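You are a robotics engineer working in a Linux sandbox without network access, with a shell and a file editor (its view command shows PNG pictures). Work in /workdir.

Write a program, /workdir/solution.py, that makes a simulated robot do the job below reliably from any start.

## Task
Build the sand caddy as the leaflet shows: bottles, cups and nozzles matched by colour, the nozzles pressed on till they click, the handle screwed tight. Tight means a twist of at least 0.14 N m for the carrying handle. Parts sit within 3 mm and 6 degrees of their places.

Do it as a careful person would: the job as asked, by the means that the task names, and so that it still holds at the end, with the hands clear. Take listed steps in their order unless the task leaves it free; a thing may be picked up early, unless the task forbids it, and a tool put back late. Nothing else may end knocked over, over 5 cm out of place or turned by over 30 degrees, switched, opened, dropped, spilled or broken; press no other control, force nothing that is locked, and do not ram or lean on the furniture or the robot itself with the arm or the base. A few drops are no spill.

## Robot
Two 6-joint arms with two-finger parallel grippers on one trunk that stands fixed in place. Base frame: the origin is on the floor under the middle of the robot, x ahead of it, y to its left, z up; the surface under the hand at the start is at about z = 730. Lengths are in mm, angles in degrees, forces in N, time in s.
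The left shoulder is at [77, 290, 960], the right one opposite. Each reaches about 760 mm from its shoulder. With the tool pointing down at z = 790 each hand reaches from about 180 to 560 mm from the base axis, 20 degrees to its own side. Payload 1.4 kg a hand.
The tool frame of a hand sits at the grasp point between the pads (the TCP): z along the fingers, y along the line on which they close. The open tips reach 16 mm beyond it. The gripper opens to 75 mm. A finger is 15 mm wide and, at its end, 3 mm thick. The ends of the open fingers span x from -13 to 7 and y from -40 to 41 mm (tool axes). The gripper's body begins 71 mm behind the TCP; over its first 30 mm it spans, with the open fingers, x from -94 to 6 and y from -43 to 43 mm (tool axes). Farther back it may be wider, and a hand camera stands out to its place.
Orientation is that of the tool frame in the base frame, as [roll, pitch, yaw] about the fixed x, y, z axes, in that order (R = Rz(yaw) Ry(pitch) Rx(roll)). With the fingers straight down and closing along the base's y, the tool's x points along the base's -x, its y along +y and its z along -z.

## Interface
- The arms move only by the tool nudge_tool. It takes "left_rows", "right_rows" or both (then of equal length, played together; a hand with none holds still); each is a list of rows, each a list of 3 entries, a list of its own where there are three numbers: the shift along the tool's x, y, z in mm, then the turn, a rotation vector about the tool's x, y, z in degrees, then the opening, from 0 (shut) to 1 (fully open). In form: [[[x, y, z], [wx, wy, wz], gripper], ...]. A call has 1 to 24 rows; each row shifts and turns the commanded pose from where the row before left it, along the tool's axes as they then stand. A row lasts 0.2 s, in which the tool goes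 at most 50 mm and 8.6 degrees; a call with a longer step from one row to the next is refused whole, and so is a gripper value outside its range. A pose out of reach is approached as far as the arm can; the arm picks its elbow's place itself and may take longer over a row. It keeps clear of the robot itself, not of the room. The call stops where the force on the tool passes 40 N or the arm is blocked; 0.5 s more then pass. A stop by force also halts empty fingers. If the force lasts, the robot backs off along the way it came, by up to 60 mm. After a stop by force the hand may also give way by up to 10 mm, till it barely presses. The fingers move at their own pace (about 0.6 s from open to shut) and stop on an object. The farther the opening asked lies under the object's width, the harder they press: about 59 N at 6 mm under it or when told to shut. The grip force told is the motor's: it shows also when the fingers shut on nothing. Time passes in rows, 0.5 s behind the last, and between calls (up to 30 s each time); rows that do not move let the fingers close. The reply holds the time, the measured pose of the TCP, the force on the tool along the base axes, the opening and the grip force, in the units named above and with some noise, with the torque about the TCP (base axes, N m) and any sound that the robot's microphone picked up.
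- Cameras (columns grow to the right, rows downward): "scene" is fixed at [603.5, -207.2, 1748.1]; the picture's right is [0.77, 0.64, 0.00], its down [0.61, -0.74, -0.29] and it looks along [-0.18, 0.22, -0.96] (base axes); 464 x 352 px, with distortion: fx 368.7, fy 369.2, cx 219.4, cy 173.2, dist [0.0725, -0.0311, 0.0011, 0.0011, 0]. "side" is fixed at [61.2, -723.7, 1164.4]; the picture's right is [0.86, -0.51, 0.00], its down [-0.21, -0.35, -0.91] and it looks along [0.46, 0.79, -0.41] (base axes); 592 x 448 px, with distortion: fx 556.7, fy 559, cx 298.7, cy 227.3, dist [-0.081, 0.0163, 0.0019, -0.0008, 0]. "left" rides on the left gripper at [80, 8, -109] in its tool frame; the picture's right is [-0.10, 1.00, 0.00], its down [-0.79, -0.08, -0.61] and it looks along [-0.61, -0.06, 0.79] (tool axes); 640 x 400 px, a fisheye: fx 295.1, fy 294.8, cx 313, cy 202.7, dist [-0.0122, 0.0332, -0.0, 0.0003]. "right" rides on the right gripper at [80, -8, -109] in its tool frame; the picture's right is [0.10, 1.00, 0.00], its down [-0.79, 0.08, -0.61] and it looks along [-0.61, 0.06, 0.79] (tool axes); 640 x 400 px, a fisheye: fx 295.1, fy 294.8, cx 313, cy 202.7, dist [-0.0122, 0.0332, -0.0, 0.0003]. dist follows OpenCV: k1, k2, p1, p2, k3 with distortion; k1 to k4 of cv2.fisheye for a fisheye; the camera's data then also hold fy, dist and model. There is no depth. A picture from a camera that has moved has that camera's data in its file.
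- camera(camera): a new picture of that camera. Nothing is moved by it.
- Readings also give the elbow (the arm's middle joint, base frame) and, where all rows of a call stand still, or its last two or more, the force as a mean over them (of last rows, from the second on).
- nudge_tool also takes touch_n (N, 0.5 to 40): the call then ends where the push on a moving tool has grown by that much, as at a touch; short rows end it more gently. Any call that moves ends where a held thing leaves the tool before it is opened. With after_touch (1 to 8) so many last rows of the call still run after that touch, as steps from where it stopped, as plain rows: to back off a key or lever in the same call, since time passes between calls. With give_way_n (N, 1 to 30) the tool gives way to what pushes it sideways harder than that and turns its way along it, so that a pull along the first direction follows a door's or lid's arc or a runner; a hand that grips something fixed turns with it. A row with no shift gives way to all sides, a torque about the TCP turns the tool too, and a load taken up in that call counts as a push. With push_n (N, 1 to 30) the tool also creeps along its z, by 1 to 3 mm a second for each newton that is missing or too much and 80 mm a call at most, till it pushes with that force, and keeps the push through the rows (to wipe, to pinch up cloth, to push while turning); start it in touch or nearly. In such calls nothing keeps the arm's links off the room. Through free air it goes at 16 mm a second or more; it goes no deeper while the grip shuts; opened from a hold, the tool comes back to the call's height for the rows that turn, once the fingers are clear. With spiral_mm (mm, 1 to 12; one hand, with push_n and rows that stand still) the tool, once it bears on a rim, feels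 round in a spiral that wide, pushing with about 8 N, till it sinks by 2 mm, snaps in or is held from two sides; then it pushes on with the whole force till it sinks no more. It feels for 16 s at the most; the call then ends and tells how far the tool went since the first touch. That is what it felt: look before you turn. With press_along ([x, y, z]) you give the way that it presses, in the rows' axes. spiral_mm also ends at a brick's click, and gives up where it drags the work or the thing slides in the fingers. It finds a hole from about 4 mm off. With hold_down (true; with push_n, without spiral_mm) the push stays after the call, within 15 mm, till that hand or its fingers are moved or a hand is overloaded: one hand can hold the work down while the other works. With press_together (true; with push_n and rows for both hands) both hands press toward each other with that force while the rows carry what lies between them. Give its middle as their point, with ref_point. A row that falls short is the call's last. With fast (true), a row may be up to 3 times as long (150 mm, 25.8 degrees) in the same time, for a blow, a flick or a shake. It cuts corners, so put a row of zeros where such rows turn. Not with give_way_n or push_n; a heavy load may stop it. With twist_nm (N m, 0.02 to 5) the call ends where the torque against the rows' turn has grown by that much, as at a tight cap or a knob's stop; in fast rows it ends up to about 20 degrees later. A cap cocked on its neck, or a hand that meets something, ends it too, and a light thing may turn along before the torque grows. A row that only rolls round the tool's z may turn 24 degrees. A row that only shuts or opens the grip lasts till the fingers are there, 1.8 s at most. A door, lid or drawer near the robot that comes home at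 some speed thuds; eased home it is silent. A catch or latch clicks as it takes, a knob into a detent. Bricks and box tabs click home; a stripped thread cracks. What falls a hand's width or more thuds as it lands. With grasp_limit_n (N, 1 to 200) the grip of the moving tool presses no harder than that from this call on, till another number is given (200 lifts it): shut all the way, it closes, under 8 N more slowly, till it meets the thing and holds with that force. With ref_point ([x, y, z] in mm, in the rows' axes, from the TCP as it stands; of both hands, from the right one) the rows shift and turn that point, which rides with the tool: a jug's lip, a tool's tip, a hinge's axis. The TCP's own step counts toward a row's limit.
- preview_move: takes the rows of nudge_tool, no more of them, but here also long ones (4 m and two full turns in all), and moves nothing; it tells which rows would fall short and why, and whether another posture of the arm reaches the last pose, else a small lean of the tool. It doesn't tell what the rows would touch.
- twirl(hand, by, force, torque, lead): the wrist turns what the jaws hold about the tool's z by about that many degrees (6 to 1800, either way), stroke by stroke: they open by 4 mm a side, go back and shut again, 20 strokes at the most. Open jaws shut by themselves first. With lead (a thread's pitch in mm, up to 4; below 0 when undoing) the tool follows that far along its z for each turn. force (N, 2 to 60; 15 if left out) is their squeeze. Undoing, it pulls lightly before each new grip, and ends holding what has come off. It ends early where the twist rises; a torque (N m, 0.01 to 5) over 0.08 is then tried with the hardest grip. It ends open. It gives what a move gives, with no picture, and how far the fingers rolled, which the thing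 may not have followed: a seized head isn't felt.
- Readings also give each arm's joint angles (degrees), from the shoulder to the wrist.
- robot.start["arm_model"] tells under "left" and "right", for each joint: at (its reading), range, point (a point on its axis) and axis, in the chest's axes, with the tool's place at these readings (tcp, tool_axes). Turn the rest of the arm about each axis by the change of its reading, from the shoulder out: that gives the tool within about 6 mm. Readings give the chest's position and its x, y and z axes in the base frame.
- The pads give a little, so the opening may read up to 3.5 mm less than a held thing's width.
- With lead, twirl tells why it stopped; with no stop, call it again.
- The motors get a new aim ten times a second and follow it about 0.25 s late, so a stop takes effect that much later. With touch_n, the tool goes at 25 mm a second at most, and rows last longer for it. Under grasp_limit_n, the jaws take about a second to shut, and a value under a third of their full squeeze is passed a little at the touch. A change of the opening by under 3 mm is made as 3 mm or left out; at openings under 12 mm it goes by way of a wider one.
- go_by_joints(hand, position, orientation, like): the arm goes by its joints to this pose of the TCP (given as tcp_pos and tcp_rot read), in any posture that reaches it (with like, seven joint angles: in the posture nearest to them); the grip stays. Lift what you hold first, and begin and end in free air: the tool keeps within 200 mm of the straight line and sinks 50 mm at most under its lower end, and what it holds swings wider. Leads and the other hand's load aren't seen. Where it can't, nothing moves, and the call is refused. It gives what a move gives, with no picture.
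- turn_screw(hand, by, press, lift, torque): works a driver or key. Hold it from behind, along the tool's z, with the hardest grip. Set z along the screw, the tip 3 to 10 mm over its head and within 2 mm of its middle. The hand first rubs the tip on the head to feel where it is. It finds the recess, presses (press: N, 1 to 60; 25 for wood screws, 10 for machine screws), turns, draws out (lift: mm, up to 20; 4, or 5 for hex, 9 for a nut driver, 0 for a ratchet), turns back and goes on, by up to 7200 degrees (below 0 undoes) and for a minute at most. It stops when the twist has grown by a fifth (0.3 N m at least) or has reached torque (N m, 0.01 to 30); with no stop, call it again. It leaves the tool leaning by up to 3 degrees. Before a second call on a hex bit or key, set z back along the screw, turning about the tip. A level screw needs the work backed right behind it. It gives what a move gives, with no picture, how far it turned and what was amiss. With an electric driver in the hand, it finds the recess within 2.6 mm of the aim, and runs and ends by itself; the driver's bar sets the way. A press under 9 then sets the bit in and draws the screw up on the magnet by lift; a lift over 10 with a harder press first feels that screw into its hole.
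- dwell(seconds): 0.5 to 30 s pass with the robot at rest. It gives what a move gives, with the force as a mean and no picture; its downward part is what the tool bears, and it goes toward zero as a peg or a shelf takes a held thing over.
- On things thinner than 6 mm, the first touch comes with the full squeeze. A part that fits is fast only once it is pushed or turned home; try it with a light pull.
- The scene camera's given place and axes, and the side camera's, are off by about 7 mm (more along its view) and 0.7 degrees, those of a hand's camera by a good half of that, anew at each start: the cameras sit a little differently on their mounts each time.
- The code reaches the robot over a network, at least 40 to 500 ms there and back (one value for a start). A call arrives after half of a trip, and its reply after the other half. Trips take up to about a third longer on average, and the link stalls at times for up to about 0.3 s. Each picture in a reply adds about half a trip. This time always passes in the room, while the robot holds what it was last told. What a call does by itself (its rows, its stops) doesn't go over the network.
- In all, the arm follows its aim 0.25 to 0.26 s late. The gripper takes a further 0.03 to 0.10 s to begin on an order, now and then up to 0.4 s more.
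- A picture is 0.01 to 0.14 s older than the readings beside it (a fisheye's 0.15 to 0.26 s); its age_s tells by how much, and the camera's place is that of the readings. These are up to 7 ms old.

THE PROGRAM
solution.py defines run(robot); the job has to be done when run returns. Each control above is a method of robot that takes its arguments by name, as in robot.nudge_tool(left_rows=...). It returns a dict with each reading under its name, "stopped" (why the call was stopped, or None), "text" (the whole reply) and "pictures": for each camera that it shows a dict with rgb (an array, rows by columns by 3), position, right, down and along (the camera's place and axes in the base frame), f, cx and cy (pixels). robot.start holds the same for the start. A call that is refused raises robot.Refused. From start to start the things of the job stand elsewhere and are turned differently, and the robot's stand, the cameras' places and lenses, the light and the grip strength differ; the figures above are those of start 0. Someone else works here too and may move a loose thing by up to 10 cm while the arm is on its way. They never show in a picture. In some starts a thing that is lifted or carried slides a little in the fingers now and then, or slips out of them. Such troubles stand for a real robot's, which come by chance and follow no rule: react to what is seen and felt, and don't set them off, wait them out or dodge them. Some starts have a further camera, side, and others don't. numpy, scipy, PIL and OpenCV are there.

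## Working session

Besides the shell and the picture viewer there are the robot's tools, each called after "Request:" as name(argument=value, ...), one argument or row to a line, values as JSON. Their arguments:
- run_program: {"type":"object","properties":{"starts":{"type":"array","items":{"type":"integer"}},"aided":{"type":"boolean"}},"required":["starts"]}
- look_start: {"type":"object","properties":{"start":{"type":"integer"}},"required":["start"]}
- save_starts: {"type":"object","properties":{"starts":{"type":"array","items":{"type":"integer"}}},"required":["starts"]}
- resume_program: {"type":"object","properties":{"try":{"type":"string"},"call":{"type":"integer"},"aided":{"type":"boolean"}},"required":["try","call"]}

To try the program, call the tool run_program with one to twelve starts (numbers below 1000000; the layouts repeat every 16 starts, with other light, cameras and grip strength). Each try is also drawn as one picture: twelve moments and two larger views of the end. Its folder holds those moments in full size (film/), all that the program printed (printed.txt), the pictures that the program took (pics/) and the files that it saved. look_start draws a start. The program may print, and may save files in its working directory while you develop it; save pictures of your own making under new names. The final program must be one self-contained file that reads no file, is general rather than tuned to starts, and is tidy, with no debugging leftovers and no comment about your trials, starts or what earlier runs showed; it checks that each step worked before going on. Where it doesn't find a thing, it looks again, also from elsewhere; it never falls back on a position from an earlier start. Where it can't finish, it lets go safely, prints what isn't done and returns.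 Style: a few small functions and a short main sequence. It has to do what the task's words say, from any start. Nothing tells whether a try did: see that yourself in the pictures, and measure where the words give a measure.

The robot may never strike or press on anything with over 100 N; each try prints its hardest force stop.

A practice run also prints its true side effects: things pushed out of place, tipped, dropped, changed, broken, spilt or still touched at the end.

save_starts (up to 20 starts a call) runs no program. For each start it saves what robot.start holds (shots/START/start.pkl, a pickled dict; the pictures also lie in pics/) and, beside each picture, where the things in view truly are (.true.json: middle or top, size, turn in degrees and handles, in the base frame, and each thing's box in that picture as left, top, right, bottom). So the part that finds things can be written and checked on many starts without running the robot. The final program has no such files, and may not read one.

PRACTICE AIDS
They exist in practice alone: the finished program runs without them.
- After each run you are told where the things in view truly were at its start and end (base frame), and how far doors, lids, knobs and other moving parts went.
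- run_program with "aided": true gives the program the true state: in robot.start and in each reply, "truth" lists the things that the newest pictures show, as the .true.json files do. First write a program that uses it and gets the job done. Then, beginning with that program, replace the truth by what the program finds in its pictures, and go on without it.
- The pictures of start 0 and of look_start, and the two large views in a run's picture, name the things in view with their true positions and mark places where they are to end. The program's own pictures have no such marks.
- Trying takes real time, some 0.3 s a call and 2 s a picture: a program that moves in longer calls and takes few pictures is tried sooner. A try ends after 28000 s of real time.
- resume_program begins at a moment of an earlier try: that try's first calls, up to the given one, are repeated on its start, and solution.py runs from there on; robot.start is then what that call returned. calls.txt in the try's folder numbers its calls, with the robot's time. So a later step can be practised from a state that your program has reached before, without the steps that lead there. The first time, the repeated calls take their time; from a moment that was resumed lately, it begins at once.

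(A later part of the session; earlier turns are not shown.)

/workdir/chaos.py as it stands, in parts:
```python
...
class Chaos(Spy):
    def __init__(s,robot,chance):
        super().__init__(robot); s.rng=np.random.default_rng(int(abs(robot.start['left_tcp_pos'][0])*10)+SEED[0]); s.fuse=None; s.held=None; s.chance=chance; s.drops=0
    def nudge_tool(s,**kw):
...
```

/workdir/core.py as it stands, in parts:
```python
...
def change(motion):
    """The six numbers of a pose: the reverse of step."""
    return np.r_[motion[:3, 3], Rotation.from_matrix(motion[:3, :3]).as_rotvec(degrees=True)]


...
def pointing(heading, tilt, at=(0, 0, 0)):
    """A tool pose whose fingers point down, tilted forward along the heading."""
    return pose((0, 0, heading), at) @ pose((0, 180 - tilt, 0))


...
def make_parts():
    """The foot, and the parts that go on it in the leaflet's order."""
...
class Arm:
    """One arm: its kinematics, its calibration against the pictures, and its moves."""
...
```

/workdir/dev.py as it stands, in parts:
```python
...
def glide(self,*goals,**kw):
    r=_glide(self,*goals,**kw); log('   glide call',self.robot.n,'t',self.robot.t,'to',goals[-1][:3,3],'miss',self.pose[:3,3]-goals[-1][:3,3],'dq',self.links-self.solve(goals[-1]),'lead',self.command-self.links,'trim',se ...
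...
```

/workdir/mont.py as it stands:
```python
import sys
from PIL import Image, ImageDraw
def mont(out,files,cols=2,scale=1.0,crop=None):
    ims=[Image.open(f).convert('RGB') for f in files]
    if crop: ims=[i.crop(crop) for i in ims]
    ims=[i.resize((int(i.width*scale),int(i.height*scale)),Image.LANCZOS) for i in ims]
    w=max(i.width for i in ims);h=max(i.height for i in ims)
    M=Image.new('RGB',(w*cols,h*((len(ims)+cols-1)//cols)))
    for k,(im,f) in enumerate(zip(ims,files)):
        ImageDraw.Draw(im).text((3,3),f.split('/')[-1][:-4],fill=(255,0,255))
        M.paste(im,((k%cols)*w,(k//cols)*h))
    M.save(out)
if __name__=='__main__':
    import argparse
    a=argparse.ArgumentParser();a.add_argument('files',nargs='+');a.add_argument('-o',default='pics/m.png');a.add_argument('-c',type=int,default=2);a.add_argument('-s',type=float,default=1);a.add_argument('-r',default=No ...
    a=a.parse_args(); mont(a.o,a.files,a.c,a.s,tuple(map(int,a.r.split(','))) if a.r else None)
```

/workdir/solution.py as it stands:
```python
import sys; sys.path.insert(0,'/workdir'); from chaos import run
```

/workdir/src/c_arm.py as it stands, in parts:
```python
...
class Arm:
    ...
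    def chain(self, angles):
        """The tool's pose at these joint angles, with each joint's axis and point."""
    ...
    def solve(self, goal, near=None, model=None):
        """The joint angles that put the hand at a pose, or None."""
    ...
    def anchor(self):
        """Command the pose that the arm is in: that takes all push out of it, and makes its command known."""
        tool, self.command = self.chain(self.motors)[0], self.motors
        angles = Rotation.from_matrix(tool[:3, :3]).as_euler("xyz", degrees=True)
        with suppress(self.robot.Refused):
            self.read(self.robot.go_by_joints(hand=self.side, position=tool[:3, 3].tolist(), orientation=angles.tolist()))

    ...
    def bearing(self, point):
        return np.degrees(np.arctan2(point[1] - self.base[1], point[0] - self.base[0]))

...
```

Request:
run_program(
  starts=[1,4,7,10,11,2],
  aided=true,
)

```text
start 1: the program ran to its end; ended at 991 s after 679 calls; force stops 0; side effects: none; picture: runs/030_start1/film.png
truly, at the start (base frame, mm): caddy foot middle [526.0, -56.0, 747.0], turned 85.0 degrees; red sand bottle middle [562.0, 167.0, 772.0], turned -137.0 degrees; yellow sand bottle middle [551.0, 354.0, 772.0], turned -62.0 degrees; green sand bottle middle [558.0, 261.0, 772.0], turned -87.0 degrees; blue sand bottle middle [453.0, 319.0, 772.0], turned 74.0 degrees; purple sand bottle middle [475.0, 210.0, 772.0], turned -62.0 degrees; red nozzle middle [553.0, -314.0, 749.0], turned -90.0 degrees; yellow nozzle middle [467.0, -401.0, 749.0], turned -90.0 degrees; green nozzle middle [468.0, -231.0, 749.0], turned -90.0 degrees; blue nozzle middle [469.0, -315.0, 749.0], turned -90.0 degrees; purple nozzle middle [551.0, -229.0, 749.0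], turned -90.0 degrees; carrying handle middle [553.0, -409.0, 812.0], turned -90.0 degrees; nozzle tray middle [513.0, -319.0, 738.0], turned -90.0 degrees; bottle tray middle [516.0, 258.0, 737.0], turned -87.0 degrees
truly, at the end (base frame, mm): caddy foot middle [312.0, -30.0, 747.0], turned 83.0 degrees; red sand bottle middle [368.0, -36.0, 782.0], turned -169.0 degrees; yellow sand bottle middle [334.0, 20.0, 782.0], turned -93.0 degrees; green sand bottle middle [271.0, 8.0, 782.0], turned -175.0 degrees; blue sand bottle middle [262.0, -57.0, 782.0], turned -27.0 degrees; purple sand bottle middle [322.0, -85.0, 782.0], turned -105.0 degrees; red nozzle middle [368.0, -36.0, 827.0], turned -87.0 degrees; yellow nozzle middle [334.0, 20.0, 827.0], turned -27.0 degrees; green nozzle middle [271.0, 8.0, 827.0], turned -127.0 degrees; blue nozzle middle [262.0, -57.0, 827.0], turned -17.0 degrees; purple nozzle middle [322.0, -85.0, 827.0], turned -59.0 degrees; carrying handle middle [312.0, -30.0, 829.0], turned -31.0 degrees; nozzle tray middle [513.0, -319.0, 738.0], turned -90.0 degrees; bottle tray middle [516.0, 258.0, 737.0], turned -87.0 degrees
Trying again: the green nozzle has slipped out of the fingers
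Trying again: the green nozzle has slipped out of the fingers
Trying again: the green nozzle has slipped out of the fingers
Trying again: the green nozzle has slipped out of the fingers
The sand caddy is built.

start 4: the program ran to its end; ended at 5 s after 2 calls; force stops 0; side effects: none; picture: runs/030_start4/film.png
truly, at the start (base frame, mm): caddy foot middle [492.0, 107.0, 747.0], turned -105.0 degrees; red sand bottle middle [542.0, 311.0, 772.0], turned -142.0 degrees; yellow sand bottle middle [550.0, 499.0, 772.0], turned -67.0 degrees; green sand bottle middle [548.0, 405.0, 772.0], turned -92.0 degrees; blue sand bottle middle [449.0, 445.0, 772.0], turned 112.0 degrees; purple sand bottle middle [460.0, 362.0, 772.0], turned -67.0 degrees; red nozzle middle [554.0, -173.0, 749.0], turned -91.0 degrees; yellow nozzle middle [467.0, -258.0, 749.0], turned -91.0 degrees; green nozzle middle [471.0, -88.0, 749.0], turned -91.0 degrees; blue nozzle middle [470.0, -172.0, 749.0], turned -91.0 degrees; purple nozzle middle [554.0, -88.0, 749.0], turned -91.0 degrees; carrying handle middle [553.0, -268.0, 812.0], turned -91.0 degrees; nozzle tray middle [514.0, -177.0, 738.0], turned -91.0 degrees; bottle tray middle [506.0, 406.0, 737.0], turned -92.0 degrees
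truly, at the end (base frame, mm): caddy foot middle [492.0, 107.0, 747.0], turned -105.0 degrees; red sand bottle middle [542.0, 311.0, 772.0], turned -142.0 degrees; yellow sand bottle middle [550.0, 499.0, 772.0], turned -67.0 degrees; green sand bottle middle [548.0, 405.0, 772.0], turned -92.0 degrees; blue sand bottle middle [449.0, 445.0, 772.0], turned 112.0 degrees; purple sand bottle middle [460.0, 362.0, 772.0], turned -67.0 degrees; red nozzle middle [554.0, -173.0, 749.0], turned -91.0 degrees; yellow nozzle middle [467.0, -258.0, 749.0], turned -91.0 degrees; green nozzle middle [471.0, -88.0, 749.0], turned -91.0 degrees; blue nozzle middle [470.0, -172.0, 749.0], turned -91.0 degrees; purple nozzle middle [554.0, -88.0, 749.0], turned -91.0 degrees; carrying handle middle [553.0, -268.0, 812.0], turned -91.0 degrees; bottle tray middle [506.0, 406.0, 737.0], turned -92.0 degrees; nozzle tray middle [514.0, -177.0, 738.0], turned -91.0 degrees
Stopped: the right hand can't get near [ 280. -440. 1034.]. Not put on: purple bottle, blue bottle, green bottle, yellow bottle, red bottle, purple nozzle, blue nozzle, green nozzle, yellow nozzle, red nozzle, handle.

start 7: the program ran to its end; ended at 5 s after 2 calls; force stops 0; side effects: none; picture: runs/030_start7/film.png
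truly, at the start (base frame, mm): caddy foot middle [453.0, -96.0, 747.0], turned 148.0 degrees; red sand bottle middle [503.0, 127.0, 772.0], turned -140.0 degrees; yellow sand bottle middle [503.0, 315.0, 772.0], turned -65.0 degrees; green sand bottle middle [505.0, 221.0, 772.0], turned -90.0 degrees; blue sand bottle middle [278.0, 258.0, 768.0], turned 77.0 degrees; purple sand bottle middle [419.0, 175.0, 772.0], turned -65.0 degrees; red nozzle middle [486.0, -372.0, 749.0], turned -94.0 degrees; yellow nozzle middle [394.0, -453.0, 749.0], turned -94.0 degrees; green nozzle middle [408.0, -284.0, 749.0], turned -94.0 degrees; blue nozzle middle [403.0, -367.0, 749.0], turned -94.0 degrees; purple nozzle middle [490.0, -288.0, 749.0], turned -94.0 degrees; carrying handle middle [480.0, -467.0, 812.0], turned -94.0 degrees; bottle tray middle [463.0, 221.0, 737.0], turned -90.0 degrees; nozzle tray middle [446.0, -375.0, 738.0], turned -94.0 degrees; caddy leaflet middle [690.0, -44.0, 863.0], turned -91.0 degrees
truly, at the end (base frame, mm): caddy foot middle [453.0, -96.0, 747.0], turned 148.0 degrees; red sand bottle middle [503.0, 127.0, 772.0], turned -140.0 degrees; yellow sand bottle middle [503.0, 315.0, 772.0], turned -65.0 degrees; green sand bottle middle [505.0, 221.0, 772.0], turned -90.0 degrees; blue sand bottle middle [278.0, 258.0, 768.0], turned 77.0 degrees; purple sand bottle middle [419.0, 175.0, 772.0], turned -65.0 degrees; red nozzle middle [486.0, -372.0, 749.0], turned -94.0 degrees; yellow nozzle middle [394.0, -453.0, 749.0], turned -94.0 degrees; green nozzle middle [408.0, -284.0, 749.0], turned -94.0 degrees; blue nozzle middle [403.0, -367.0, 749.0], turned -94.0 degrees; purple nozzle middle [490.0, -288.0, 749.0], turned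 -94.0 degrees; carrying handle middle [480.0, -467.0, 812.0], turned -94.0 degrees; bottle tray middle [463.0, 221.0, 737.0], turned -90.0 degrees; nozzle tray middle [446.0, -375.0, 738.0], turned -94.0 degrees
Stopped: the right hand can't get near [ 205. -515. 1043.]. Not put on: purple bottle, blue bottle, green bottle, yellow bottle, red bottle, purple nozzle, blue nozzle, green nozzle, yellow nozzle, red nozzle, handle.

start 10: the program ran to its end; ended at 350 s after 273 calls; force stops 0; side effects: none; picture: runs/030_start10/film.png
truly, at the start (base frame, mm): caddy foot middle [482.0, 63.0, 747.0], turned -88.0 degrees; red sand bottle middle [502.0, 217.0, 772.0], turned -141.0 degrees; yellow sand bottle middle [505.0, 404.0, 772.0], turned -66.0 degrees; green sand bottle middle [505.0, 310.0, 772.0], turned -91.0 degrees; blue sand bottle middle [223.0, 341.0, 768.0], turned 93.0 degrees; purple sand bottle middle [418.0, 266.0, 772.0], turned -66.0 degrees; red nozzle middle [500.0, -277.0, 749.0], turned -94.0 degrees; yellow nozzle middle [408.0, -358.0, 749.0], turned -94.0 degrees; green nozzle middle [420.0, -188.0, 749.0], turned -94.0 degrees; blue nozzle middle [416.0, -272.0, 749.0], turned -94.0 degrees; purple nozzle middle [503.0, -192.0, 749.0], turned -94.0 degrees; carrying handle middle [494.0, -371.0, 812.0], turned -94.0 degrees; nozzle tray middle [460.0, -279.0, 738.0], turned -94.0 degrees; bottle tray middle [463.0, 311.0, 737.0], turned -91.0 degrees; batik mat middle [681.0, -292.0, 754.0], its own corners [[761.0, -251.0, 731.0], [679.0, -390.0, 733.0], [738.0, -340.0, 754.0], [622.0, -224.0, 731.0]], 22% lying open; caddy leaflet middle [730.0, 31.0, 863.0], turned -91.0 degrees
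truly, at the end (base frame, mm): caddy foot middle [318.0, 33.0, 747.0], turned -84.0 degrees; red sand bottle middle [502.0, 217.0, 772.0], turned -141.0 degrees; yellow sand bottle middle [505.0, 404.0, 772.0], turned -66.0 degrees; green sand bottle middle [505.0, 310.0, 772.0], turned -91.0 degrees; blue sand bottle middle [223.0, 341.0, 768.0], turned 93.0 degrees; purple sand bottle middle [294.0, 85.0, 782.0], turned -102.0 degrees; red nozzle middle [500.0, -277.0, 749.0], turned -94.0 degrees; yellow nozzle middle [408.0, -358.0, 749.0], turned -94.0 degrees; green nozzle middle [420.0, -188.0, 749.0], turned -94.0 degrees; blue nozzle middle [416.0, -272.0, 749.0], turned -94.0 degrees; purple nozzle middle [503.0, -192.0, 749.0], turned -94.0 degrees; carrying handle middle [494.0, -371.0, 812.0], turned -94.0 degrees; nozzle tray middle [460.0, -279.0, 738.0], turned -94.0 degrees; bottle tray middle [463.0, 311.0, 737.0], turned -91.0 degrees; batik mat middle [681.0, -292.0, 754.0], its own corners [[761.0, -251.0, 731.0], [679.0, -390.0, 733.0], [738.0, -340.0, 754.0], [622.0, -224.0, 731.0]], 22% lying open
Trying again: the left hand was stopped on its way
Trying again: the left hand was stopped on its way
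Trying again: the left hand was stopped on its way
Trying again: the left hand was stopped on its way
Trying again: the left hand was stopped on its way
Trying again: the left hand was stopped on its way
Stopped: the blue bottle could not be put on. Not put on: blue bottle, green bottle, yellow bottle, red bottle, purple nozzle, blue nozzle, green nozzle, yellow nozzle, red nozzle, handle.

start 11: the program ran to its end; ended at 1 s after 1 calls; force stops 0; side effects: none; picture: runs/030_start11/film.png
truly, at the start (base frame, mm): caddy foot middle [492.0, 79.0, 747.0], turned 44.0 degrees; red sand bottle middle [548.0, 270.0, 772.0], turned -136.0 degrees; yellow sand bottle middle [535.0, 458.0, 772.0], turned -61.0 degrees; green sand bottle middle [543.0, 364.0, 772.0], turned -86.0 degrees; blue sand bottle middle [353.0, 439.0, 768.0], turned 173.0 degrees; purple sand bottle middle [461.0, 312.0, 772.0], turned -61.0 degrees; red nozzle middle [554.0, -197.0, 749.0], turned -87.0 degrees; yellow nozzle middle [473.0, -288.0, 749.0], turned -87.0 degrees; green nozzle middle [464.0, -118.0, 749.0], turned -87.0 degrees; blue nozzle middle [470.0, -202.0, 749.0], turned -87.0 degrees; purple nozzle middle [547.0, -112.0, 749.0], turned -87.0 degrees; carrying handle middle [559.0, -292.0, 812.0], turned -87.0 degrees; bottle tray middle [501.0, 361.0, 737.0], turned -86.0 degrees; nozzle tray middle [514.0, -204.0, 738.0], turned -87.0 degrees
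truly, at the end (base frame, mm): caddy foot middle [492.0, 79.0, 747.0], turned 44.0 degrees; red sand bottle middle [548.0, 270.0, 772.0], turned -136.0 degrees; yellow sand bottle middle [535.0, 458.0, 772.0], turned -61.0 degrees; green sand bottle middle [543.0, 364.0, 772.0], turned -86.0 degrees; blue sand bottle middle [353.0, 439.0, 768.0], turned 173.0 degrees; purple sand bottle middle [461.0, 312.0, 772.0], turned -61.0 degrees; red nozzle middle [554.0, -197.0, 749.0], turned -87.0 degrees; yellow nozzle middle [473.0, -288.0, 749.0], turned -87.0 degrees; green nozzle middle [464.0, -118.0, 749.0], turned -87.0 degrees; blue nozzle middle [470.0, -202.0, 749.0], turned -87.0 degrees; purple nozzle middle [547.0, -112.0, 749.0], turned -87.0 degrees; carrying handle middle [559.0, -292.0, 812.0], turned -87.0 degrees; bottle tray middle [501.0, 361.0, 737.0], turned -86.0 degrees; nozzle tray middle [514.0, -204.0, 738.0], turned -87.0 degrees
Stopped: the right hand can't get near [ 272. -454. 1033.]. Not put on: purple bottle, blue bottle, green bottle, yellow bottle, red bottle, purple nozzle, blue nozzle, green nozzle, yellow nozzle, red nozzle, handle.

start 2: the program ran to its end; ended at 352 s after 255 calls; force stops 0; side effects: none; picture: runs/030_start2/film.png
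truly, at the start (base frame, mm): caddy foot middle [474.0, 110.0, 747.0], turned -103.0 degrees; red sand bottle middle [499.0, 322.0, 772.0], turned -139.0 degrees; yellow sand bottle middle [495.0, 510.0, 772.0], turned -64.0 degrees; green sand bottle middle [499.0, 416.0, 772.0], turned -89.0 degrees; blue sand bottle middle [438.0, 436.0, 772.0], turned -85.0 degrees; purple sand bottle middle [414.0, 369.0, 772.0], turned -64.0 degrees; red nozzle middle [501.0, -143.0, 749.0], turned -91.0 degrees; yellow nozzle middle [414.0, -229.0, 749.0], turned -91.0 degrees; green nozzle middle [417.0, -59.0, 749.0], turned -91.0 degrees; blue nozzle middle [417.0, -143.0, 749.0], turned -91.0 degrees; purple nozzle middle [500.0, -58.0, 749.0], turned -91.0 degrees; carrying handle middle [500.0, -238.0, 812.0], turned -91.0 degrees; nozzle tray middle [461.0, -148.0, 738.0], turned -91.0 degrees; bottle tray middle [457.0, 416.0, 737.0], turned -89.0 degrees; caddy leaflet middle [711.0, 130.0, 863.0], turned -91.0 degrees; batik mat middle [681.0, -192.0, 754.0], its own corners [[761.0, -151.0, 731.0], [679.0, -290.0, 733.0], [738.0, -240.0, 754.0], [622.0, -124.0, 731.0]], 22% lying open
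truly, at the end (base frame, mm): caddy foot middle [314.0, 62.0, 747.0], turned -103.0 degrees; red sand bottle middle [499.0, 322.0, 772.0], turned -139.0 degrees; yellow sand bottle middle [488.0, 516.0, 772.0], turned -60.0 degrees; green sand bottle middle [350.0, 20.0, 782.0], turned -168.0 degrees; blue sand bottle middle [365.0, 84.0, 782.0], turned -120.0 degrees; purple sand bottle middle [309.0, 119.0, 782.0], turned -111.0 degrees; red nozzle middle [500.0, -144.0, 749.0], turned -90.0 degrees; yellow nozzle middle [414.0, -231.0, 749.0], turned -90.0 degrees; green nozzle middle [415.0, -61.0, 749.0], turned -90.0 degrees; blue nozzle middle [416.0, -145.0, 749.0], turned -90.0 degrees; purple nozzle middle [498.0, -59.0, 749.0], turned -90.0 degrees; carrying handle middle [500.0, -239.0, 812.0], turned -90.0 degrees; bottle tray middle [457.0, 416.0, 737.0], turned -89.0 degrees; teal t-shirt middle [701.0, 495.0, 762.0], its own corners (two of the hem, then the upper outer ends) [[622.0, 490.0, 731.0], [694.0, 499.0, 731.0], [751.0, 397.0, 731.0], [647.0, 572.0, 731.0]], the middle of its top edge [785.0, 473.0, 735.0], 20% lying open; nozzle tray middle [460.0, -149.0, 738.0], turned -90.0 degrees; caddy leaflet middle [711.0, 130.0, 863.0], turned -91.0 degrees
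Trying again: the purple bottle has slipped out of the fingers
Trying again: the yellow bottle has slipped out of the fingers
Trying again: the left hand can't get near [ 352.  360. 1045.]
Trying again: the left hand can't get near [ 352.  220. 1045.]
Trying again: the left hand can't get near [ 462.  310. 1045.]
Trying again: the left hand can't get near [ 252.  330. 1045.]
Trying again: the left hand can't get near [ 442.  130. 1045.]
Stopped: the yellow bottle could not be put on. Not put on: yellow bottle, red bottle, purple nozzle, blue nozzle, green nozzle, yellow nozzle, red nozzle, handle.
```

```bash
cd /workdir && grep -v "  fit \|best of" runs/030_start10/dev.txt | tail -22 | cut -c1-420; echo; grep -v "  fit \|glide call" runs/030_start1/dev.txt | grep -n -A60 "before_green_nozzle" | cut -c1-260
```

```text
PICK_UP blue bottle call 241 left est (array([236.34, 343.65, 770.56]), 0) true ([223.0, 341.0, 768.0], 93.0, 0, [730.0, 807.0])
   !! 242 preview_move None ["left hand would fall short: row 1 (row 1: the arm would meet the robot's body; short by 55.0 mm and 19.0 degrees; another posture of the arm reaches the last pose)"]
   !! 243 preview_move None ["left hand would fall short: row 1 (row 1: the arm would meet the robot's body; short by 56.0 mm and 39.0 degrees; another posture of the arm reaches the last pose)"]
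   !! 244 preview_move None ["left hand would fall short: row 1 (row 1: the arm would meet the robot's body; short by 50.0 mm and 0.0 degrees; another posture of the arm reaches the last pose)"]
   !! 245 preview_move None ["left hand would fall short: row 1 (row 1: the arm would meet the robot's body; short by 56.0 mm and 59.0 degrees; another posture of the arm reaches the last pose)"]
   glide call 247 t 311.3 to [236.34 343.65 841.06] miss [-1.52 -0.2  -0.2 ] dq [-0.2  -0.26  0.29  0.07 -0.06  0.22] lead [-0.22  0.56  0.29 -0.49  0.18  0.22] trim [-0. -0. -0. -0. -0. -0.]
   pick_up -> False call 249 est None true ([223.0, 341.0, 768.0], 93.0, 0, [730.0, 807.0]) tool 54 3
   glide call 250 t 317.5 to [351.55 360.   955.  ] miss [ 0.59 -0.85 -0.95] dq [ 0.11  0.32 -0.14  0.03 -0.11  0.09] lead [ 0.31  0.48 -0.52 -0.53 -0.41 -0.55] trim [-0. -0. -0. -0. -0. -0.]
   glide call 253 t 321.1 to [351.55 220.   955.  ] miss [ 1.99 -0.82 -1.15] dq [ 0.04  0.29 -0.1  -0.39  0.05  0.24] lead [ 0.38  0.49 -0.55  0.34  0.39  0.22] trim [-0. -0. -0. -0. -0. -0.]
   glide call 256 t 324.8 to [461.55 310.   955.  ] miss [-0.47  1.48 -0.16] dq [-0.15 -0.16  0.29 -0.15  0.18  0.12] lead [-0.27  0.96 -0.94  0.65 -0.5  -0.58] trim [-0. -0. -0. -0. -0. -0.]
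   glide call 259 t 329.9 to [251.55 330.   955.  ] miss [-0.44  0.59 -0.34] dq [-0.08 -0.14  0.18 -0.1   0.11 -0.1 ] lead [-0.35 -0.67  0.48 -0.41 -0.62 -0.36] trim [-0. -0. -0. -0. -0. -0.]
   glide call 262 t 335.2 to [441.55 130.   955.  ] miss [-0.74  0.39 -0.37] dq [-0.08 -0.05  0.2   0.03 -0.19 -0.07] lead [ 0.5   0.85 -0.85  0.47  0.61  0.53] trim [-0. -0. -0. -0. -0. -0.]
   glide call 265 t 340.0 to [251.55 130.   955.  ] miss [-0.28  1.46 -0.9 ] dq [-0.11 -0.1   0.31 -0.1   0.09 -0.3 ] lead [ 0.53 -0.7   0.34 -0.4   0.46  0.76] trim [-0. -0. -0. -0. -0. -0.]
PICK_UP blue bottle call 267 left est (array([236.44, 343.73, 770.56]), 0) true ([223.0, 341.0, 768.0], 93.0, 0, [730.0, 807.0])
   !! 268 preview_move None ["left hand would fall short: row 1 (row 1: the arm would meet the robot's body; short by 76.0 mm and 4.0 degrees; another posture of the arm reaches the last pose)"]
   !! 269 preview_move None ["left hand would fall short: row 1 (row 1: the arm would meet the robot's body; short by 86.0 mm and 2.0 degrees; another posture of the arm reaches the last pose)"]
   !! 271 nudge_tool None ["left hand out of reach, approached as far as the arm can: row 17 (row 17: the arm would meet the robot's body; short by 6.0 mm and 0.0 degrees)"]
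   glide call 272 t 346.3 to [236.44 343.73 841.06] miss [-0.67  2.01  4.37] dq [-0.46 -0.03 -1.08  1.73  0.12 -0.5 ] lead [-0.15 -0.08  0.02 -0.07 -0.08 -0.08] trim [-0. -0. -0. -0. -0. -0.]
PRINT Trying again: the left hand was stopped on its way
PRINT Stopped: the blue bottle could not be put on. Not put on: blue bottle, green bottle, yellow bottle, red bottle, purple nozzle, blue nozzle, green nozzle, yellow nozzle, red nozzle, handle.
   glide call 273 t 349.7 to [300.   329.97 970.  ] miss [-0.13 -0.13 -1.82] dq [-0.02  0.45  0.03  0.02 -0.12 -0.21] lead [ 0.44  0.35 -0.69 -0.52 -0.39 -0.25] trim [-0. -0. -0. -0. -0. -0.]
SAVED end call 273 t 349.7

111:SAVED before_green_nozzle call 310 t 407.3
112-PICK_UP green nozzle call 310 right est (array([ 471.8 , -249.17,  748.34]), 0) true ([468.0, -231.0, 749.0], -90.0, 0, [734.0, 765.0])
113-GRIP green nozzle call 314 right est (array([ 471.25, -248.35,  748.29]), 0) true ([468.0, -231.0, 749.0], -90.0, 0, [734.0, 765.0])
114-   grip -> True call 318 est (array([ 471.18, -247.84,  748.29]), 0) true ([468.0, -231.0, 750.0], -90.0, 0, [735.0, 766.0]) tool 7 12
115-   pick_up -> True call 319 est (array([ 470.65, -247.73,  773.03]), 0) true ([467.0, -231.0, 774.0], -90.0, 0, [759.0, 790.0]) tool 7 12
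116-   !! 321 nudge_tool None ['heard: thud']
117-CHAOS dropped green nozzle call 321 from [ 470.63 -247.8   757.53]
118-PRINT Trying again: the green nozzle has slipped out of the fingers
119-   best of 1 (lean 0) 76 call 325 green nozzle:0.00 moved [0. 0. 0.] pass [0. 0. 0.] 0.1s
120-   best of 14 (lean 88) 77 call 328 green nozzle:0.78 moved [  1.93  -0.34  -0.71   2.2    0.6  -29.83] pass [-0.    0.   -0.03] 0.1s
121-PICK_UP green nozzle call 328 right est (array([449.62, -39.43, 744.59]), 88) true ([444.0, -22.0, 743.0], 1.0, 90, [728.0, 757.0])
122-   best of 15 (lean 88) 79 call 332 green nozzle:0.65 moved [-0.65  2.09 -0.88 -0.04  0.   -0.75] pass [-0.07 -0.03 -0.15] 0.1s
123-GRIP green nozzle call 332 right est (array([448.97, -37.34, 743.71]), 88) true ([444.0, -22.0, 743.0], 1.0, 90, [728.0, 757.0])
124-   grip -> True call 334 est (array([441.97, -39.87, 743.82]), 87) true ([442.0, -22.0, 742.0], 1.0, 91, [728.0, 757.0]) tool -60 4
125-   pick_up -> True call 335 est (array([439.85, -40.33, 767.11]), 87) true ([440.0, -23.0, 764.0], 2.0, 91, [749.0, 779.0]) tool -60 4
126-SET_DOWN green nozzle call 335 right est (array([439.85, -40.33, 767.11]), 87) true ([440.0, -23.0, 764.0], 2.0, 91, [749.0, 779.0])
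127-   !! 339 nudge_tool stopped in row 4 (right hand): the held thing left the tool; the commanded pose is now the measured one ['stopped in row 4 (right hand): the held thing left the tool; the commanded pose is now the measured one']
128-PRINT Trying again: the green nozzle has slipped out of the fingers
129-   best of 14 (lean 0) 80 call 344 green nozzle:0.88 moved [ 0.44 -0.32 -0.78] pass [-0.    0.   -0.03] 0.1s
130-PICK_UP green nozzle call 344 right est (array([ 254.94, -216.76,  747.72]), 0) true ([254.0, -205.0, 745.0], 82.0, 0, [730.0, 761.0])
131-   best of 15 (lean 0) 82 call 348 green nozzle:0.76 moved [-0.12 -1.76 -0.37] pass [-0.11  0.05 -0.22] 0.1s
132-GRIP green nozzle call 348 right est (array([ 254.82, -218.52,  747.35]), 0) true ([254.0, -205.0, 745.0], 82.0, 0, [730.0, 761.0])
133-   grip -> True call 352 est (array([ 254.99, -218.6 ,  747.35]), 0) true ([253.0, -205.0, 746.0], 81.0, 0, [730.0, 761.0]) tool 63 12
134-   pick_up -> True call 353 est (array([ 255.74, -217.91,  773.19]), 0) true ([254.0, -204.0, 772.0], 81.0, 0, [756.0, 787.0]) tool 63 13
135-CHAOS dropped green nozzle call 355 from [ 255.83 -217.87  757.69]
136-PRINT Trying again: the green nozzle has slipped out of the fingers
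137-   best of 14 (lean 90) 83 call 359 green nozzle:0.76 moved [-5.12  1.33  0.   -0.32 -0.16 -9.05] pass [-0.01 -0.    0.  ] 0.1s
138-PICK_UP green nozzle call 359 right est (array([ 254.53, -214.  ,  745.3 ]), 90) true ([254.0, -205.0, 745.0], 81.0, 0, [730.0, 761.0])
139-   best of 15 (lean 0) 87 call 364 green nozzle:0.59 moved [-0.01  0.68 -1.21] pass [-0.02 -0.   -0.04] 0.1s
140-   pick_up -> False call 364 est None true ([254.0, -205.0, 745.0], 81.0, 0, [730.0, 761.0]) tool -69 24
141-   best of 1 (lean 0) 88 call 368 green nozzle:0.00 moved [0. 0. 0.] pass [0. 0. 0.] 0.1s
142-   best of 1 (lean 0) 89 call 371 green nozzle:0.00 moved [0. 0. 0.] pass [0. 0. 0.] 0.0s
143-   best of 14 (lean 0) 93 call 374 green nozzle:0.76 moved [ 0.01  0.05 -0.15] pass [-0.   -0.   -0.01] 0.1s
144-PICK_UP green nozzle call 374 right est (array([ 257.53, -220.32,  748.35]), 0) true ([254.0, -205.0, 745.0], 81.0, 0, [730.0, 761.0])
145-   best of 15 (lean 0) 95 call 378 green nozzle:0.66 moved [-2.22  0.6  -0.22] pass [-0.05 -0.14 -0.14] 0.1s
146-GRIP green nozzle call 378 right est (array([ 255.31, -219.72,  748.13]), 0) true ([254.0, -205.0, 745.0], 81.0, 0, [730.0, 761.0])
147-   grip -> True call 382 est (array([ 255.81, -219.98,  748.13]), 0) true ([254.0, -205.0, 746.0], 81.0, 0, [730.0, 761.0]) tool 62 12
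148-   pick_up -> True call 383 est (array([ 257.39, -218.83,  774.98]), 1) true ([256.0, -204.0, 772.0], 81.0, 0, [757.0, 788.0]) tool 62 12
149-   !! 385 nudge_tool None ['heard: thud']
150-CHAOS dropped green nozzle call 385 from [ 257.56 -218.84  759.48]
151-PRINT Trying again: the green nozzle has slipped out of the fingers
152-   best of 1 (lean 0) 96 call 389 green nozzle:0.00 moved [0. 0. 0.] pass [0. 0. 0.] 0.0s
153-   best of 14 (lean 90) 97 call 392 green nozzle:0.81 moved [-4.05 -0.25 -0.78 -0.2  -0.44 10.32] pass [-0.01  0.   -0.03] 0.1s
154-PICK_UP green nozzle call 392 right est (array([ 326.22, -144.74,  744.52]), 90) true ([324.0, -131.0, 743.0], -108.0, 90, [725.0, 760.0])
155-   !! 393 preview_move None ["right hand would fall short: row 1 (row 1: the arm would meet the robot's body; short by 67.0 mm and 13.0 degrees; another posture of the arm reaches the last pose)"]
156-   best of 15 (lean 90) 99 call 397 green nozzle:0.74 moved [ 0.71 -0.2  -0.84  0.05  0.15  1.04] pass [ 0.03 -0.03 -0.13] 0.1s
157-GRIP green nozzle call 397 right est (array([ 326.93, -144.95,  743.68]), 90) true ([324.0, -131.0, 743.0], -108.0, 90, [725.0, 760.0])
158-   grip -> True call 401 est (array([ 329.31, -141.14,  743.65]), 91) true ([324.0, -132.0, 744.0], -108.0, 90, [727.0, 760.0]) tool -50 4
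159-   pick_up -> True call 402 est (array([ 329.77, -140.74,  768.95]), 91) true ([324.0, -131.0, 768.0], -108.0, 90, [752.0, 785.0]) tool -50 4
160-SET_DOWN green nozzle call 402 right est (array([ 329.77, -140.74,  768.95]), 91) true ([324.0, -131.0, 768.0], -108.0, 90, [752.0, 785.0])
161-   set_down -> None call 408 est (array([ 260. , -250. ,  742.3]), 90) true ([264.0, -233.0, 743.0], 36.0, 90, [725.0, 760.0]) tool 94 5
162-PICK_UP green nozzle call 408 right est (array([ 260. , -250. ,  742.3]), 90) true ([264.0, -233.0, 743.0], 36.0, 90, [725.0, 760.0])
163-   best of 15 (lean 90) 101 call 412 green nozzle:0.56 moved [ 2.57 -8.26 -1.39 -0.08 -0.05  4.19] pass [-0.05  0.   -0.03] 0.1s
164-   pick_up -> False call 412 est None true ([264.0, -233.0, 743.0], 36.0, 90, [725.0, 760.0]) tool 94 44
165-   best of 14 (lean 90) 102 call 416 green nozzle:0.85 moved [-2.75 -1.91 -0.43  0.16  0.11  6.02] pass [-0.    0.   -0.02] 0.1s
166-PICK_UP green nozzle call 416 right est (array([ 268.37, -248.17,  744.87]), 90) true ([264.0, -233.0, 743.0], 36.0, 90, [725.0, 760.0])
167-   best of 15 (lean 91) 105 call 421 green nozzle:0.85 moved [-3.28  0.56 -0.64  0.37  0.27 -0.59] pass [-0.03  0.14 -0.14] 0.1s
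168-GRIP green nozzle call 421 right est (array([ 265.09, -247.61,  744.23]), 91) true ([264.0, -233.0, 743.0], 36.0, 90, [725.0, 760.0])
169-   grip -> True call 426 est (array([ 265.92, -247.  ,  744.23]), 91) true ([264.0, -232.0, 743.0], 36.0, 90, [726.0, 761.0]) tool -54 32
170-   pick_up -> True call 427 est (array([ 265.97, -246.91,  770.96]), 91) true ([264.0, -232.0, 770.0], 36.0, 90, [752.0, 787.0]) tool -54 32
171-SET_DOWN green nozzle call 427 right est (array([ 265.97, -246.91,  770.96]), 91) true ([264.0, -232.0, 770.0], 36.0, 90, [752.0, 787.0])
```

```bash
cd /workdir && cat > exp14.py <<'E'
from dev import *
def run(robot):
    foot,bottles,nozzles,handle=make_parts(); left,right=(Arm(robot,s,[]) for s in('left','right')); left.other,right.other=right,left
    rng=np.random.default_rng(int(abs(robot.start['left_tcp_pos'][0])*10)); out=[]
    for arm in (left,right): arm.anchor()
    for arm in (left,right): arm.glide(pointing(0,10,(330,arm.base[1],960)))
    for arm in (left,right):
        side=np.sign(arm.base[1])
        while len([o for o in out if o[0]==arm.side])<500:
            p=np.array([rng.uniform(185,310),side*rng.uniform(120,470),rng.choice([rng.uniform(745,800),rng.uniform(800,1000)])])
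            h,t=arm.bearing(p)+rng.uniform(-100,100),rng.uniform(-35,40); g=pointing(h,t,p); q=arm.solve(g)
            mid=pointing(h,t,(340,p[1],max(p[2],830)))
            if q is None or arm.solve(mid) is None: continue
            rows=[change(inv(a)@b) for a,b in ((arm.chain(arm.command)[0],mid),(mid,g))]
            text=robot.preview_move(**{arm.side+'_rows':[[r[:3].tolist(),r[3:].tolist(),0.7] for r in rows]})['text']
            out.append((arm.side,g,q,text))
    for a in (left,right): a.robot=None
    pickle.dump((out,left,right),open('prev.pkl','wb'))
E
echo "import sys; sys.path.insert(0,'/workdir'); from exp14 import run" > solution.py; python3 mont.py runs/030_start1/fit/{079,087,095,101}.jpg -c 2 -s 0.5
```

```text
(no output)
```

Request:
run_program(
  starts=[10,3],
  aided=true,
)

```text
start 10: the program ran to its end; ended at 60 s after 1004 calls; force stops 0; side effects: none; picture: runs/031_start10/film.png
truly, at the start (base frame, mm): caddy foot middle [482.0, 63.0, 747.0], turned -88.0 degrees; red sand bottle middle [502.0, 217.0, 772.0], turned -141.0 degrees; yellow sand bottle middle [505.0, 404.0, 772.0], turned -66.0 degrees; green sand bottle middle [505.0, 310.0, 772.0], turned -91.0 degrees; blue sand bottle middle [223.0, 341.0, 768.0], turned 93.0 degrees; purple sand bottle middle [418.0, 266.0, 772.0], turned -66.0 degrees; red nozzle middle [500.0, -277.0, 749.0], turned -94.0 degrees; yellow nozzle middle [408.0, -358.0, 749.0], turned -94.0 degrees; green nozzle middle [420.0, -188.0, 749.0], turned -94.0 degrees; blue nozzle middle [416.0, -272.0, 749.0], turned -94.0 degrees; purple nozzle middle [503.0, -192.0, 749.0], turned -94.0 degrees; carrying handle middle [494.0, -371.0, 812.0], turned -94.0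 degrees; nozzle tray middle [460.0, -279.0, 738.0], turned -94.0 degrees; bottle tray middle [463.0, 311.0, 737.0], turned -91.0 degrees; batik mat middle [681.0, -292.0, 754.0], its own corners [[761.0, -251.0, 731.0], [679.0, -390.0, 733.0], [738.0, -340.0, 754.0], [622.0, -224.0, 731.0]], 22% lying open; caddy leaflet middle [730.0, 31.0, 863.0], turned -91.0 degrees
truly, at the end (base frame, mm): caddy foot middle [482.0, 63.0, 747.0], turned -88.0 degrees; red sand bottle middle [502.0, 217.0, 772.0], turned -141.0 degrees; yellow sand bottle middle [505.0, 404.0, 772.0], turned -66.0 degrees; green sand bottle middle [505.0, 310.0, 772.0], turned -91.0 degrees; blue sand bottle middle [223.0, 341.0, 768.0], turned 93.0 degrees; purple sand bottle middle [418.0, 266.0, 772.0], turned -66.0 degrees; red nozzle middle [500.0, -277.0, 749.0], turned -94.0 degrees; yellow nozzle middle [408.0, -358.0, 749.0], turned -94.0 degrees; green nozzle middle [420.0, -188.0, 749.0], turned -94.0 degrees; blue nozzle middle [416.0, -272.0, 749.0], turned -94.0 degrees; purple nozzle middle [503.0, -192.0, 749.0], turned -94.0 degrees; carrying handle middle [494.0, -371.0, 812.0], turned -94.0 degrees; nozzle tray middle [460.0, -279.0, 738.0], turned -94.0 degrees; bottle tray middle [463.0, 311.0, 737.0], turned -91.0 degrees; batik mat middle [681.0, -292.0, 754.0], its own corners [[761.0, -251.0, 731.0], [679.0, -390.0, 733.0], [738.0, -340.0, 754.0], [622.0, -224.0, 731.0]], 22% lying open; teal t-shirt middle [701.0, 395.0, 762.0], its own corners (two of the hem, then the upper outer ends) [[622.0, 390.0, 731.0], [694.0, 399.0, 731.0], [750.0, 297.0, 731.0], [646.0, 472.0, 731.0]], the middle of its top edge [785.0, 373.0, 735.0], 20% lying open

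start 3: the program ran to its end; ended at 117 s after 1004 calls; force stops 0; side effects: none; picture: runs/031_start3/film.png
truly, at the start (base frame, mm): caddy foot middle [491.0, 37.0, 747.0], turned -93.0 degrees; red sand bottle middle [557.0, 235.0, 772.0], turned -139.0 degrees; yellow sand bottle middle [554.0, 423.0, 772.0], turned -64.0 degrees; green sand bottle middle [558.0, 329.0, 772.0], turned -89.0 degrees; blue sand bottle middle [333.0, 336.0, 768.0], turned 150.0 degrees; purple sand bottle middle [472.0, 282.0, 772.0], turned -64.0 degrees; red nozzle middle [544.0, -227.0, 749.0], turned -92.0 degrees; yellow nozzle middle [455.0, -312.0, 749.0], turned -92.0 degrees; green nozzle middle [461.0, -142.0, 749.0], turned -92.0 degrees; blue nozzle middle [460.0, -226.0, 749.0], turned -92.0 degrees; purple nozzle middle [544.0, -142.0, 749.0], turned -92.0 degrees; carrying handle middle [541.0, -322.0, 812.0], turned -92.0 degrees; bottle tray middle [516.0, 329.0, 737.0], turned -89.0 degrees; nozzle tray middle [504.0, -231.0, 738.0], turned -92.0 degrees
truly, at the end (base frame, mm): caddy foot middle [491.0, 37.0, 747.0], turned -93.0 degrees; red sand bottle middle [557.0, 235.0, 772.0], turned -139.0 degrees; yellow sand bottle middle [554.0, 423.0, 772.0], turned -64.0 degrees; green sand bottle middle [558.0, 329.0, 772.0], turned -89.0 degrees; blue sand bottle middle [333.0, 336.0, 768.0], turned 150.0 degrees; purple sand bottle middle [472.0, 282.0, 772.0], turned -64.0 degrees; red nozzle middle [544.0, -227.0, 749.0], turned -92.0 degrees; yellow nozzle middle [455.0, -312.0, 749.0], turned -92.0 degrees; green nozzle middle [461.0, -142.0, 749.0], turned -92.0 degrees; blue nozzle middle [460.0, -226.0, 749.0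], turned -92.0 degrees; purple nozzle middle [544.0, -142.0, 749.0], turned -92.0 degrees; carrying handle middle [541.0, -322.0, 812.0], turned -92.0 degrees; nozzle tray middle [504.0, -231.0, 738.0], turned -92.0 degrees; bottle tray middle [516.0, 329.0, 737.0], turned -89.0 degrees
```

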